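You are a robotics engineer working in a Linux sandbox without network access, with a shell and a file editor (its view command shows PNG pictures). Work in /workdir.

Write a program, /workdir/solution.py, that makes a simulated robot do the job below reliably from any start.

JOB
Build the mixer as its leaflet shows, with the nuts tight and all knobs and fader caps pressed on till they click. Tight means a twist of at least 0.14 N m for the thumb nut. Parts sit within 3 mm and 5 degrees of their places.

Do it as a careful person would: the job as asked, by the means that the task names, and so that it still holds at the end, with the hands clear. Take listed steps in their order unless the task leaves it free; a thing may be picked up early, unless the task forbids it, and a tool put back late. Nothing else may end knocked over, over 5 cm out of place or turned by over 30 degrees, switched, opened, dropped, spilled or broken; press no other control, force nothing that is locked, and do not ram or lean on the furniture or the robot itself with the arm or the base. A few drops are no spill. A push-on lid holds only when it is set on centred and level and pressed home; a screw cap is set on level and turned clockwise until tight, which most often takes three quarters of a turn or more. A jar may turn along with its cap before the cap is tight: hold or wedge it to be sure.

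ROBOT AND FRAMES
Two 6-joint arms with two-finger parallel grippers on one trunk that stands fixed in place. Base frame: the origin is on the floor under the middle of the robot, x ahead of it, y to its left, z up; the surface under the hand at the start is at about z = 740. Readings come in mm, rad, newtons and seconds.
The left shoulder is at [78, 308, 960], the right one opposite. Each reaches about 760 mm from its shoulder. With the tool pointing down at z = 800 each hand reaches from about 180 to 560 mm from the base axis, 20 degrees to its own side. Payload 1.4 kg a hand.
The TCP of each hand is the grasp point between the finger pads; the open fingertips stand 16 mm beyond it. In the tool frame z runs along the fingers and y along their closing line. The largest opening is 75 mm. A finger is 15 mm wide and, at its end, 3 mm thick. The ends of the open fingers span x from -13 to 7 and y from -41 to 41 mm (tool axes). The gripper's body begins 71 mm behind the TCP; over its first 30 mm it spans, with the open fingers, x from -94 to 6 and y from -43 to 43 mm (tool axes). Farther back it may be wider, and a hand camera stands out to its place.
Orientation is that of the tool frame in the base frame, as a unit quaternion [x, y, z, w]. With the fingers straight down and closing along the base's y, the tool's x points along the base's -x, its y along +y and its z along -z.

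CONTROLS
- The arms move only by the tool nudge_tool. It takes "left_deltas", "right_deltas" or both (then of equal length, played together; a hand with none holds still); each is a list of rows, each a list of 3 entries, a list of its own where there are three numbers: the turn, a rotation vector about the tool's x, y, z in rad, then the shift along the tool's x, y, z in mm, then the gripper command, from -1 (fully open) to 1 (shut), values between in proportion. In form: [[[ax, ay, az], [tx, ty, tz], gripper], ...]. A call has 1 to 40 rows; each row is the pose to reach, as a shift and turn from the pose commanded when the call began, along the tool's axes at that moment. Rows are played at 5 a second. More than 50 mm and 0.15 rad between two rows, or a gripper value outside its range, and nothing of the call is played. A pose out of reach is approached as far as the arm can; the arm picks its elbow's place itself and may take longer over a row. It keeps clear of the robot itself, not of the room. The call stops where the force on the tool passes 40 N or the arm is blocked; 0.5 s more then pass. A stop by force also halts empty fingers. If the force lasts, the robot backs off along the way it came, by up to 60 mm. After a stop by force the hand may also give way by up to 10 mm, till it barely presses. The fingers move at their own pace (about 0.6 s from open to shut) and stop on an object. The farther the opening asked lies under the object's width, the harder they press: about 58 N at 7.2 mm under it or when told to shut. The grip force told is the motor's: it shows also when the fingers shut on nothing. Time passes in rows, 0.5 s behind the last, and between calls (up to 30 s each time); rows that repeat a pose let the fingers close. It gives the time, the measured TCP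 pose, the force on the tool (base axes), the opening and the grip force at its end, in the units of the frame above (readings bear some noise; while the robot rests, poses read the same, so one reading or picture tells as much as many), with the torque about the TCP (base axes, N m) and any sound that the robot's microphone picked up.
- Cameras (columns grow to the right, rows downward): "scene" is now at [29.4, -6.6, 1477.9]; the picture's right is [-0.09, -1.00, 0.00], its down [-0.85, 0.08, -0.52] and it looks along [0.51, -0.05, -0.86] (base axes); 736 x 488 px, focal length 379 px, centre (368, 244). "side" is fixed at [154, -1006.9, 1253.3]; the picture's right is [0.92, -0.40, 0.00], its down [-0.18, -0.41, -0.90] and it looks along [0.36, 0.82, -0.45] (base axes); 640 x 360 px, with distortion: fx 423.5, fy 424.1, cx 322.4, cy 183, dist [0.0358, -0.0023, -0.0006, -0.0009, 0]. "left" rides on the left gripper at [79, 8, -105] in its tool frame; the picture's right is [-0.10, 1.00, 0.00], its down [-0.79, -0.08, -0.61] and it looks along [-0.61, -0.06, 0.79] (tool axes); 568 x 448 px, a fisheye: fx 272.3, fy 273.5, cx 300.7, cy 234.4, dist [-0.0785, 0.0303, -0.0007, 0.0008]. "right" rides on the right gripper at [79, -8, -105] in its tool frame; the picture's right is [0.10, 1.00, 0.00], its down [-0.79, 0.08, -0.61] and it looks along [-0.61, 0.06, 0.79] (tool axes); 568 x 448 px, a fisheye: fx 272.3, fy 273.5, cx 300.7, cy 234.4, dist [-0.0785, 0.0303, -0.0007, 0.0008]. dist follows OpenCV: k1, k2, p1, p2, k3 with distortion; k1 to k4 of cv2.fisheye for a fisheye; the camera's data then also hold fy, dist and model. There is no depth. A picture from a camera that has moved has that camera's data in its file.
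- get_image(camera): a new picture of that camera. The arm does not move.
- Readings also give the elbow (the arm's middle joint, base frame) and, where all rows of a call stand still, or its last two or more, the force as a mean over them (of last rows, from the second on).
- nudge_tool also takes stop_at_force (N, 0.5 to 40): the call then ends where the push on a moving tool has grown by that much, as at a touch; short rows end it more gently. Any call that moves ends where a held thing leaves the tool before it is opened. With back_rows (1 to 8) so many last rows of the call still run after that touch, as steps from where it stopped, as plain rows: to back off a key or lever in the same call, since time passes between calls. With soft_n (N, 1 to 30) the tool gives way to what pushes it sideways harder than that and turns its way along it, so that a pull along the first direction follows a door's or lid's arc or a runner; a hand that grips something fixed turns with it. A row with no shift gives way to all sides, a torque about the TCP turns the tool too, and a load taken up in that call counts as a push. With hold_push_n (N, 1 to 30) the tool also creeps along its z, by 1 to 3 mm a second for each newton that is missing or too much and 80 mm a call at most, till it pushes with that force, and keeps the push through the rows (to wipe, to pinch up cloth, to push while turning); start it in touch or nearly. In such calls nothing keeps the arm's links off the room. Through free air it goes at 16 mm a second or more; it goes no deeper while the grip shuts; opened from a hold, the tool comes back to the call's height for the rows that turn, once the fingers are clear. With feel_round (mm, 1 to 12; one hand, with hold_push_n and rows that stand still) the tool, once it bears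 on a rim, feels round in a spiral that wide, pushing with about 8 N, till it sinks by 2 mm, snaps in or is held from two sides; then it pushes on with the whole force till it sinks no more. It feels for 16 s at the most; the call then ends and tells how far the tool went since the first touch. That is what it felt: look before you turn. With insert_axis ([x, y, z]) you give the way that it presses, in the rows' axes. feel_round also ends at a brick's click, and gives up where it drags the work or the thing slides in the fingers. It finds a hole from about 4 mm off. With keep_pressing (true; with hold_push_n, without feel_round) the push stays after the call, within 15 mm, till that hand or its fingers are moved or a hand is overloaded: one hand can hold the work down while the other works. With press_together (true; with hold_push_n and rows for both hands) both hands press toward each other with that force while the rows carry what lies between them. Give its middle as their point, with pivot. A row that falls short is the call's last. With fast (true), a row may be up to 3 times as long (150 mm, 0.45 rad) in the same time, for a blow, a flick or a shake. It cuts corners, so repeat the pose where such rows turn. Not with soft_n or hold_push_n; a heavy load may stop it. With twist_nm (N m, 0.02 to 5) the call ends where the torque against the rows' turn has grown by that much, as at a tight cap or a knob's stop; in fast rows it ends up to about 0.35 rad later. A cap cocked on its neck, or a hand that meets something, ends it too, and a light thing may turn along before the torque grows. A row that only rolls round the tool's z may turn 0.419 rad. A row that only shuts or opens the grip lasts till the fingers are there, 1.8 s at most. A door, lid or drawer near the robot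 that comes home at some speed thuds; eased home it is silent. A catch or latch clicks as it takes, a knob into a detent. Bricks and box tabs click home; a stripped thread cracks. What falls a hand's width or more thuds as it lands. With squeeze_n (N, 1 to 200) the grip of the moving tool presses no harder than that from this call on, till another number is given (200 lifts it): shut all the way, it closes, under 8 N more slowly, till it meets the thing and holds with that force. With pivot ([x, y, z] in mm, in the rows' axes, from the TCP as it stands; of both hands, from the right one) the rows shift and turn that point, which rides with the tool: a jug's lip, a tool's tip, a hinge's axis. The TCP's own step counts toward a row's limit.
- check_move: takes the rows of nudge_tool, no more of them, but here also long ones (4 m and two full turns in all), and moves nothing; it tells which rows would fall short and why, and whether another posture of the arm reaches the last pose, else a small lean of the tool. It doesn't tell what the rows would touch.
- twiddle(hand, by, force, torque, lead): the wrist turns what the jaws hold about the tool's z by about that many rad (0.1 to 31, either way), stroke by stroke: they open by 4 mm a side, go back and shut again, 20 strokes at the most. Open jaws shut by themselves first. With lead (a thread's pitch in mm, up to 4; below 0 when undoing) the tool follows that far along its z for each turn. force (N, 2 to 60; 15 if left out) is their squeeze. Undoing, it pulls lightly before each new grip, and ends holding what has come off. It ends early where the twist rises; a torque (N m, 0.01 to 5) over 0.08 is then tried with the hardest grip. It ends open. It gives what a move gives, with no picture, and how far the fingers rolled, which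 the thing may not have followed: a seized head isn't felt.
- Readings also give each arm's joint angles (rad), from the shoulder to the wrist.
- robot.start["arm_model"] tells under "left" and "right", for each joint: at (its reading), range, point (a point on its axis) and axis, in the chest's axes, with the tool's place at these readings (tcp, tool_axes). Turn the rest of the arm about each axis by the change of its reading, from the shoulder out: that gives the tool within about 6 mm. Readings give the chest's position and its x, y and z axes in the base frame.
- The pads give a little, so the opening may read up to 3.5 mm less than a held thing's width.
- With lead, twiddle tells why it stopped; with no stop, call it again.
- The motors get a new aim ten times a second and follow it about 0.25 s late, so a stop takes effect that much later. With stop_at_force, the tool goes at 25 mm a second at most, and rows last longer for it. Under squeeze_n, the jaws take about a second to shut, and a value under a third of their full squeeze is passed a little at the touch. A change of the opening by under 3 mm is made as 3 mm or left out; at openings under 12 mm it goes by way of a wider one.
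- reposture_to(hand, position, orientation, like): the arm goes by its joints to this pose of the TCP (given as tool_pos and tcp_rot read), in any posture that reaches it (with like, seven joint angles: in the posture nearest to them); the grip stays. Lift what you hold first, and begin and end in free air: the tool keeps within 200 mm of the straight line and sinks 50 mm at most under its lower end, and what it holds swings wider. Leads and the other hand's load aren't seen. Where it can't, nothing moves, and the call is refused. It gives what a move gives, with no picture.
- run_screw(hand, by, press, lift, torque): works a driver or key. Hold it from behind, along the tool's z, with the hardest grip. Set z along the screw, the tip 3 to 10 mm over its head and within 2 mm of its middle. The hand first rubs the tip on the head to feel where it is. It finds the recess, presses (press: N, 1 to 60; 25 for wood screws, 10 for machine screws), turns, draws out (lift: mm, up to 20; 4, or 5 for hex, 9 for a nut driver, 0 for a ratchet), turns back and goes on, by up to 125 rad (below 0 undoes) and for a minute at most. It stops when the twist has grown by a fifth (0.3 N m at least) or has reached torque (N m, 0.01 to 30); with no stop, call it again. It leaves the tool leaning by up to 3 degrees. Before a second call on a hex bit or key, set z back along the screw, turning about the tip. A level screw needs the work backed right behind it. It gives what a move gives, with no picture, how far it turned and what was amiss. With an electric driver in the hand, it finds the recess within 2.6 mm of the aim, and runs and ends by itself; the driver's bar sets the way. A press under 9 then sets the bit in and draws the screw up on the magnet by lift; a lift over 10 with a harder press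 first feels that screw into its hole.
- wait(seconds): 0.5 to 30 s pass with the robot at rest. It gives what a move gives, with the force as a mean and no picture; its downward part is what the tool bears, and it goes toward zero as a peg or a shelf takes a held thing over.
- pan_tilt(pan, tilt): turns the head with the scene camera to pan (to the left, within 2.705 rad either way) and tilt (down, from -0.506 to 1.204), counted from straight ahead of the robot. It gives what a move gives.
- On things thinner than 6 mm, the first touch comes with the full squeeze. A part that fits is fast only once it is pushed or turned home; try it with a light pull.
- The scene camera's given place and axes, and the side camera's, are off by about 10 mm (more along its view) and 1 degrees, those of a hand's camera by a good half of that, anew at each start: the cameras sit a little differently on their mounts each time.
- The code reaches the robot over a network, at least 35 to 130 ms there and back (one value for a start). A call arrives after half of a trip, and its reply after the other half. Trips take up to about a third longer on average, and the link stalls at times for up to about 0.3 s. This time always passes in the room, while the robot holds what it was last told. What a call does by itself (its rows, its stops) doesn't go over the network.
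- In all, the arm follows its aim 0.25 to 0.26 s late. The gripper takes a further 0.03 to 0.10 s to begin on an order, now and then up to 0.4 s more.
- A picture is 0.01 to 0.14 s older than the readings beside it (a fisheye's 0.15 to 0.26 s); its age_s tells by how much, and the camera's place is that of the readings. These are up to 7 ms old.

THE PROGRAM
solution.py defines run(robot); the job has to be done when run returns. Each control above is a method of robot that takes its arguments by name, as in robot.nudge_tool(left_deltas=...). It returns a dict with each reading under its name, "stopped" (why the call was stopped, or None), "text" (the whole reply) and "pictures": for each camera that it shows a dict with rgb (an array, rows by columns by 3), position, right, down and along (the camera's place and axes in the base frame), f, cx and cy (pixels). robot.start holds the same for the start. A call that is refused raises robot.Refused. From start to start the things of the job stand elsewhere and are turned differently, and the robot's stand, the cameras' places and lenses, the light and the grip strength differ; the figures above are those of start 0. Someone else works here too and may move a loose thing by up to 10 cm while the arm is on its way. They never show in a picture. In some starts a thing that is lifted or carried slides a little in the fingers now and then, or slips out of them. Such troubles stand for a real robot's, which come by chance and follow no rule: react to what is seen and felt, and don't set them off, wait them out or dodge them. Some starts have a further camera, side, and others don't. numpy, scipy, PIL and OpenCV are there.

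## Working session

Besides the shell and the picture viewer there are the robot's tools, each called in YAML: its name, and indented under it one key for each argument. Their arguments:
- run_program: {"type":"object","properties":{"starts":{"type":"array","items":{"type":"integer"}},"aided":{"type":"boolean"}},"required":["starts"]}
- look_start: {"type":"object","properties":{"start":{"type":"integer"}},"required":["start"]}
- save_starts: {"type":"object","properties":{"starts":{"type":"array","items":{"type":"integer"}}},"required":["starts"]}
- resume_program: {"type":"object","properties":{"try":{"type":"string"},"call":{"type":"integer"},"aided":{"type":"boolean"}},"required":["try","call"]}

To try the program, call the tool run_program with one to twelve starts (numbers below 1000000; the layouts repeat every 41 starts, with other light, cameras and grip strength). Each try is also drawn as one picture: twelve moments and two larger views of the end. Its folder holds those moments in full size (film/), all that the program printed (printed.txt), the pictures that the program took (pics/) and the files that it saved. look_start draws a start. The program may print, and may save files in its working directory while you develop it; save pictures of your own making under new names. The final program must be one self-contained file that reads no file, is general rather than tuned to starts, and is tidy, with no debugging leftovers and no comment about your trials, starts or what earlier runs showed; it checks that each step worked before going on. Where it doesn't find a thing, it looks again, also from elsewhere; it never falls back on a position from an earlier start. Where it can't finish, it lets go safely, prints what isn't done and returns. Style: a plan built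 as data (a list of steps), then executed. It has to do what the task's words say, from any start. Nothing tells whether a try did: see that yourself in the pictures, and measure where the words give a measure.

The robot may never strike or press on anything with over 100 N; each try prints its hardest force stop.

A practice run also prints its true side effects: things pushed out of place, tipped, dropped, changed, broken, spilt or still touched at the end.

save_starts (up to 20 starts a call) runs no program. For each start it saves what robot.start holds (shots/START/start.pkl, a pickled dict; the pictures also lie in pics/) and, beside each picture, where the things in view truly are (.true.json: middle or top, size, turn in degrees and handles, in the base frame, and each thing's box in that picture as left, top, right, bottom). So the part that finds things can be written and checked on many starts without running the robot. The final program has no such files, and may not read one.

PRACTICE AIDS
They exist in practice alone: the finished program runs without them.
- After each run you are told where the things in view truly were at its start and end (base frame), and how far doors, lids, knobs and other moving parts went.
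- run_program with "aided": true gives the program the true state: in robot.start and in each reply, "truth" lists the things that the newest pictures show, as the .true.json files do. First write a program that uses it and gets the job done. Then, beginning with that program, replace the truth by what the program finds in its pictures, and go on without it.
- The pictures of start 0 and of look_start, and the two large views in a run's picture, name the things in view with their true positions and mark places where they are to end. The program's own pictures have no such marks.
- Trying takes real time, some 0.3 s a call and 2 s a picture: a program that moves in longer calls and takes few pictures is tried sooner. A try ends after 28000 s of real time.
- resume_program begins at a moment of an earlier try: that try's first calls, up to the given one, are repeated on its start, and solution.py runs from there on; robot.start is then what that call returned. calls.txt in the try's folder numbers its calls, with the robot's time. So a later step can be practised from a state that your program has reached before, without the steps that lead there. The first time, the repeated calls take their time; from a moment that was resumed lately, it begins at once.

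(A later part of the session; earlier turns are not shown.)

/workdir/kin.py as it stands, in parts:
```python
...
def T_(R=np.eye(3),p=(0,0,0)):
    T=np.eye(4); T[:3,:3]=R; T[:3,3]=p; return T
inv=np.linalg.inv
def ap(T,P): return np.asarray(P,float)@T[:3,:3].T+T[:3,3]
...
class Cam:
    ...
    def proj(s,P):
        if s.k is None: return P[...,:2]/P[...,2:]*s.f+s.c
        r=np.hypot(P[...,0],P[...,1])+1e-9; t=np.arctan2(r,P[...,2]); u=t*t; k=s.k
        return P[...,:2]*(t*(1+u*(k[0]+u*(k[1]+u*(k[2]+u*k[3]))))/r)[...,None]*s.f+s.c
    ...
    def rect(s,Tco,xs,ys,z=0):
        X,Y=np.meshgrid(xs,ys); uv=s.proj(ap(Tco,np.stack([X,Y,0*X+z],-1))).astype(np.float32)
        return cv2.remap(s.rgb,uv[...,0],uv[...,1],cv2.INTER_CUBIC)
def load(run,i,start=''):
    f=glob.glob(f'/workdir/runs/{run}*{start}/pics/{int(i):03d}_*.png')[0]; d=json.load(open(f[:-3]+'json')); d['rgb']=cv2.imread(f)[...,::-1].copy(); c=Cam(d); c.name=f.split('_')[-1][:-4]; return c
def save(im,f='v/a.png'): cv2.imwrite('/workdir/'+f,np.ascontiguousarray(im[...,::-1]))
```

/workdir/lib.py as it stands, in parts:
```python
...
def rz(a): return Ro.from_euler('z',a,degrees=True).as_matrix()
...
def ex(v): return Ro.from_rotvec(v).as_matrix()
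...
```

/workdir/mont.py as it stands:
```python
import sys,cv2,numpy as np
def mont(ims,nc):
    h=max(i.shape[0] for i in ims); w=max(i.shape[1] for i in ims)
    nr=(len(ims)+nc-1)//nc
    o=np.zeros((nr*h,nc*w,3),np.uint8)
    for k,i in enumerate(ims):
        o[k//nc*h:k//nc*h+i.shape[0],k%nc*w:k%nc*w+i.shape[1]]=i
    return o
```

View /workdir/v/a.png

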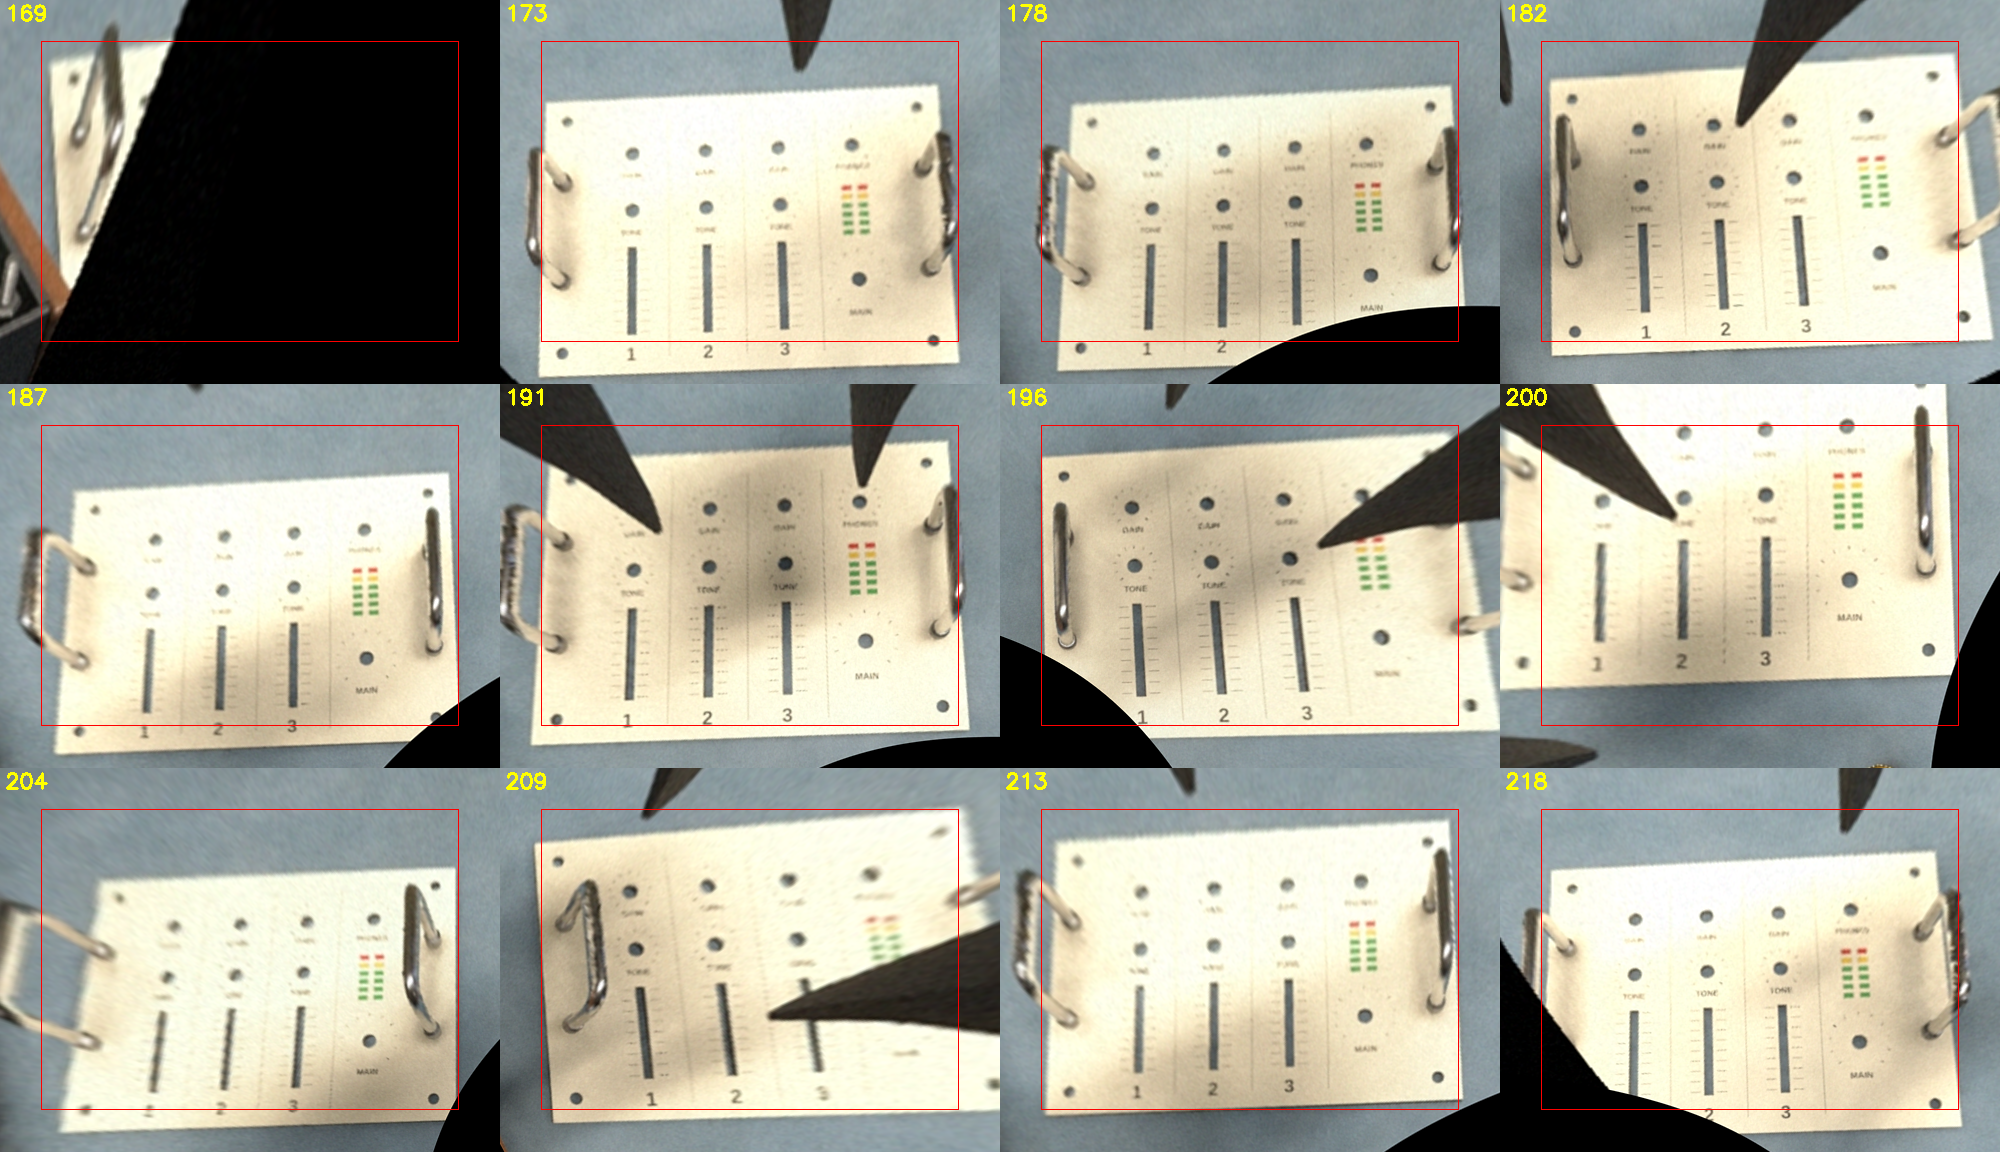

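```bash
cd /workdir; cat > t1.py <<'E'
from kin import *
from mont import mont
from scipy.optimize import least_squares
def pnp(c,T0,P,uv):
    f=lambda x:(c.proj(ap(T_(ex(x[:3]/200),x[3:])@T0,P))-uv).ravel()
    r=least_squares(f,np.zeros(6)); print('res',np.abs(r.fun).max()); return T_(ex(r.x[:3]/200),r.x[3:])@T0
def grid(im,xs,ys,step=10):
    im=im.copy(); ov=im.copy()
    for x in range(int(np.ceil(min(xs)/step))*step,int(max(xs))+1,step):
        u=int(round((x-xs[0])/(xs[1]-xs[0]))); cv2.line(ov,(u,0),(u,im.shape[0]),(0,255,255)); cv2.putText(im,str(x),(u-12,12),0,.4,(255,255,0)); cv2.putText(ov,str(x),(u-12,12),0,.4,(255,255,0))
    for y in range(int(np.ceil(min(ys)/step))*step,int(max(ys))+1,step):
        v=int(round((y-ys[0])/(ys[1]-ys[0]))); cv2.line(ov,(0,v),(im.shape[1],v),(0,255,255)); cv2.putText(im,str(y),(0,v+4),0,.4,(255,255,0)); cv2.putText(ov,str(y),(0,v+4),0,.4,(255,255,0))
    return cv2.addWeighted(im,.75,ov,.25,0)
if __name__=='__main__':
    c=load('003',32)
    uv=np.array([[1086,993],[1448,1043],[1484,1328],[947,1212]])-[852,672]; uv=np.array([567,447])-((uv+.5)/1.5-.5)
    P=np.array([[-125,90,2],[125,90,2],[125,-90,2],[-125,-90,2.]])
    T=pnp(c,inv(c.T)@T_(rz(-98),[541,-284,740]),P,uv)
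    xs,ys=np.arange(-135,135,.2),np.arange(100,-100,-.2)
    save(grid(c.rect(T,xs,ys,2),xs,ys))
E
python3 t1.py; python3 - <<'E'
import sys; sys.path.insert(0,'/workdir')
from kin import *
from mont import mont
z=lambda r,i,s,x0,y0,x1,y1,k:cv2.resize((255*(load(r,i,s).rgb[::-1,::-1][y0:y1,x0:x1]/255.)**.7).astype(np.uint8),None,fx=k,fy=k,interpolation=cv2.INTER_CUBIC)
save(mont([z('006',44,'start12',110,200,440,448,3),z('006',26,'start12',130,160,460,408,3),z('004',44,'start1',0,130,330,378,3),z('003',14,'start1',80,200,410,448,3)],2),'v/b.png')
E
```

```text
res 0.2719952296550332
```

View /workdir/v/a.png

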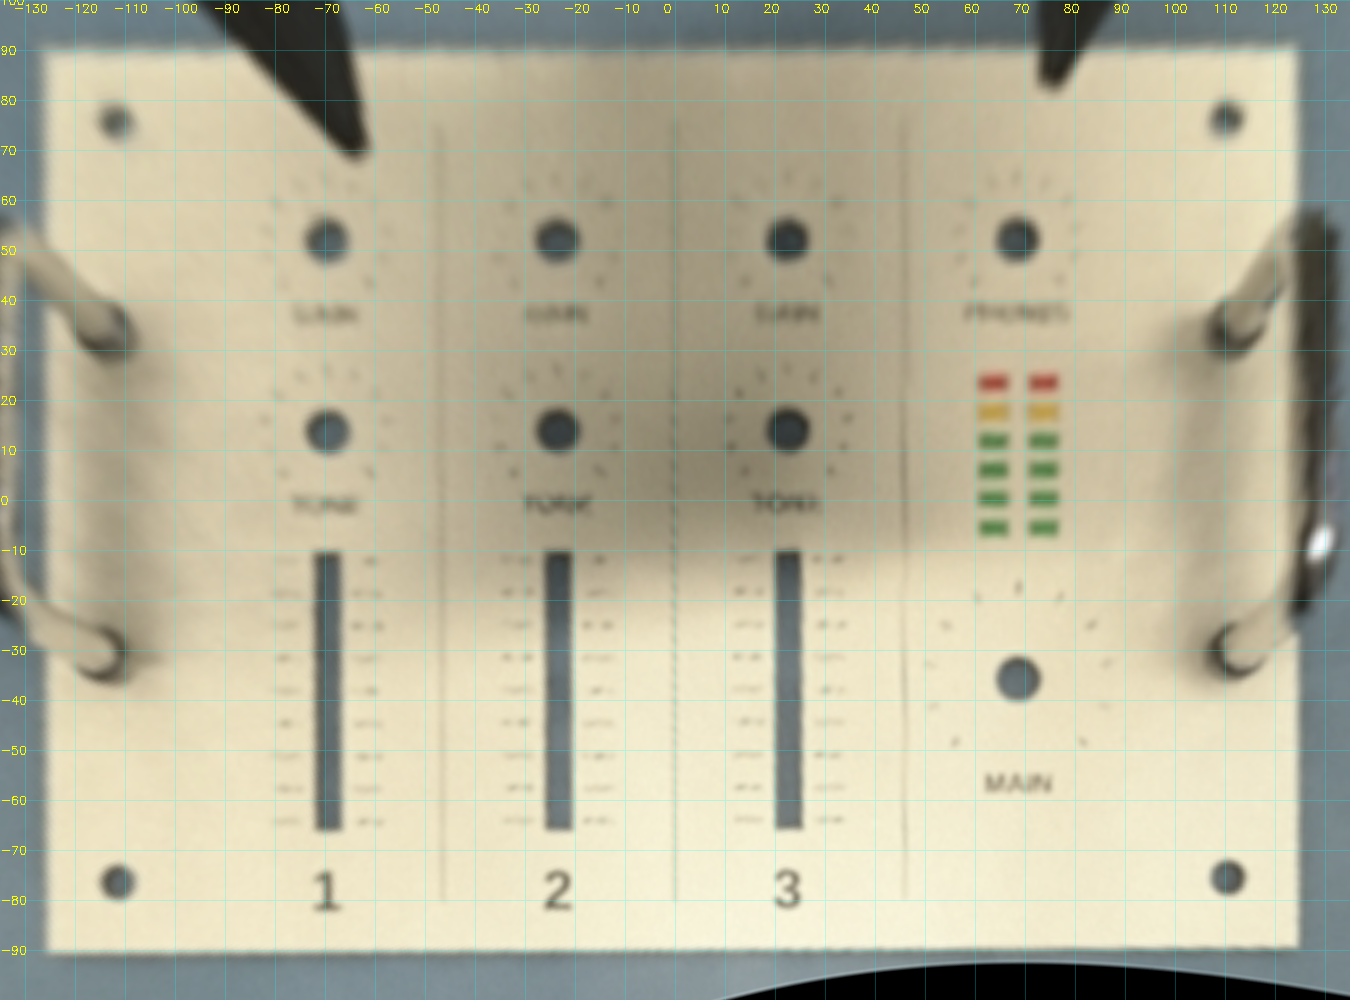

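View /workdir/v/b.png

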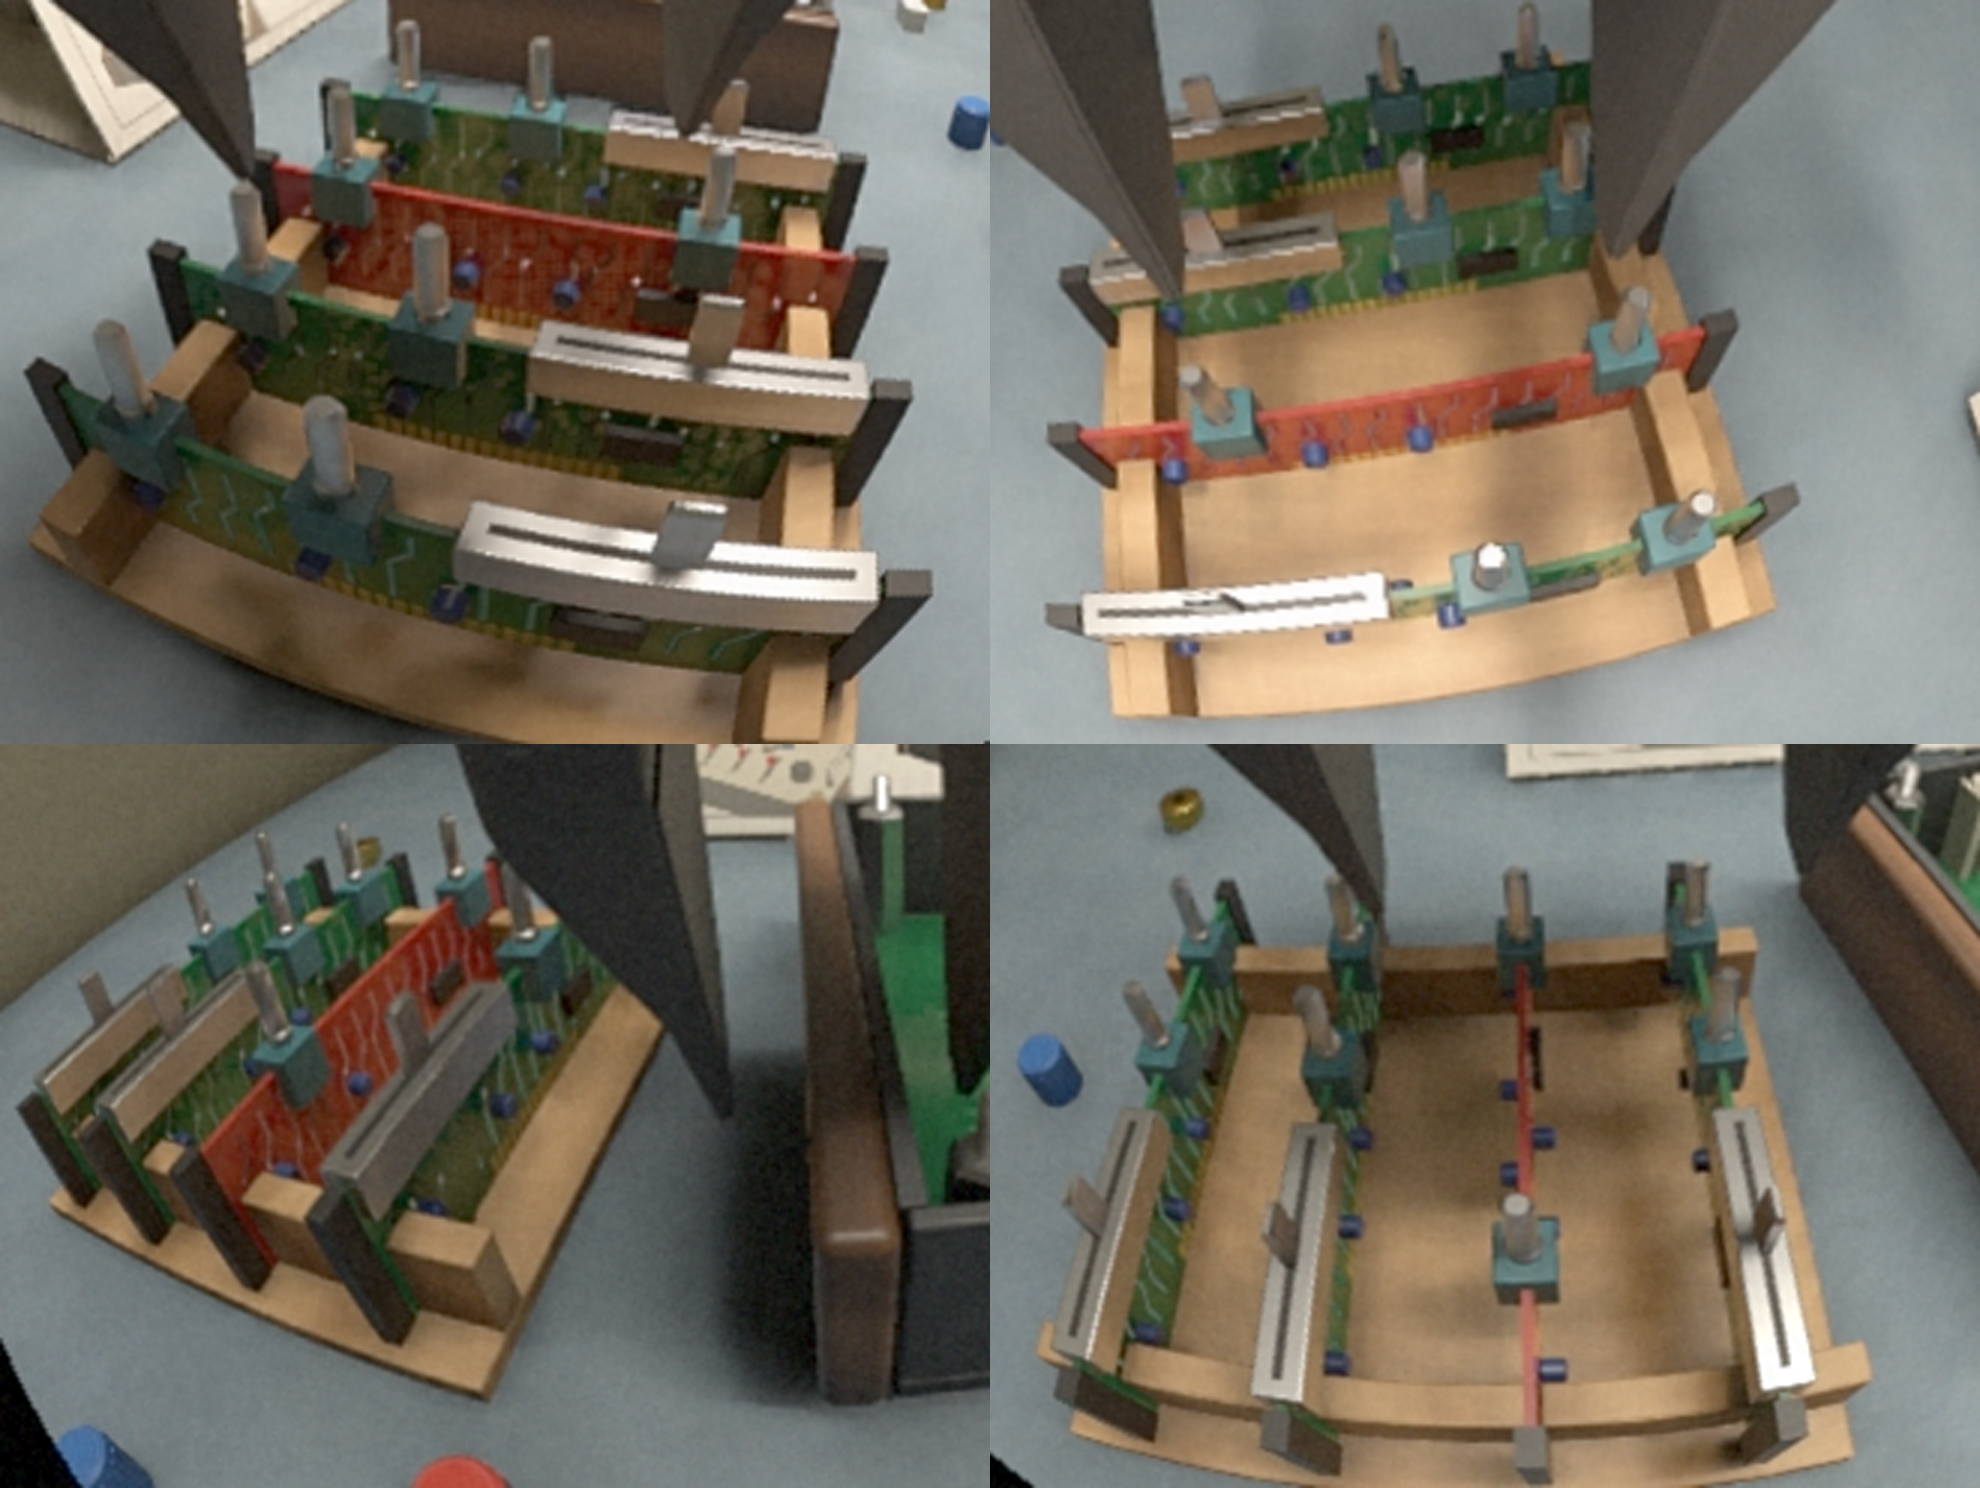

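```bash
cd /workdir; cat >> t1.py <<'E'
def z(r,i,s,x0,y0,x1,y1,k,g=.7):
    im=cv2.resize((255*(load(r,i,s).rgb[::-1,::-1][y0:y1,x0:x1]/255.)**g).astype(np.uint8),None,fx=k,fy=k,interpolation=cv2.INTER_CUBIC); return im
E
python3 - <<'E'
import sys; sys.path.insert(0,'/workdir')
from t1 import *
save(mont([z('006',131,'start12',170,120,520,330,2.8),z('006',127,'start12',50,160,400,400,2.8),z('006',94,'start12',110,200,460,448,2.8),z('003',21,'start1',100,200,450,448,2.8)],2),'v/b.png')
E
```

```text
(no output)
```

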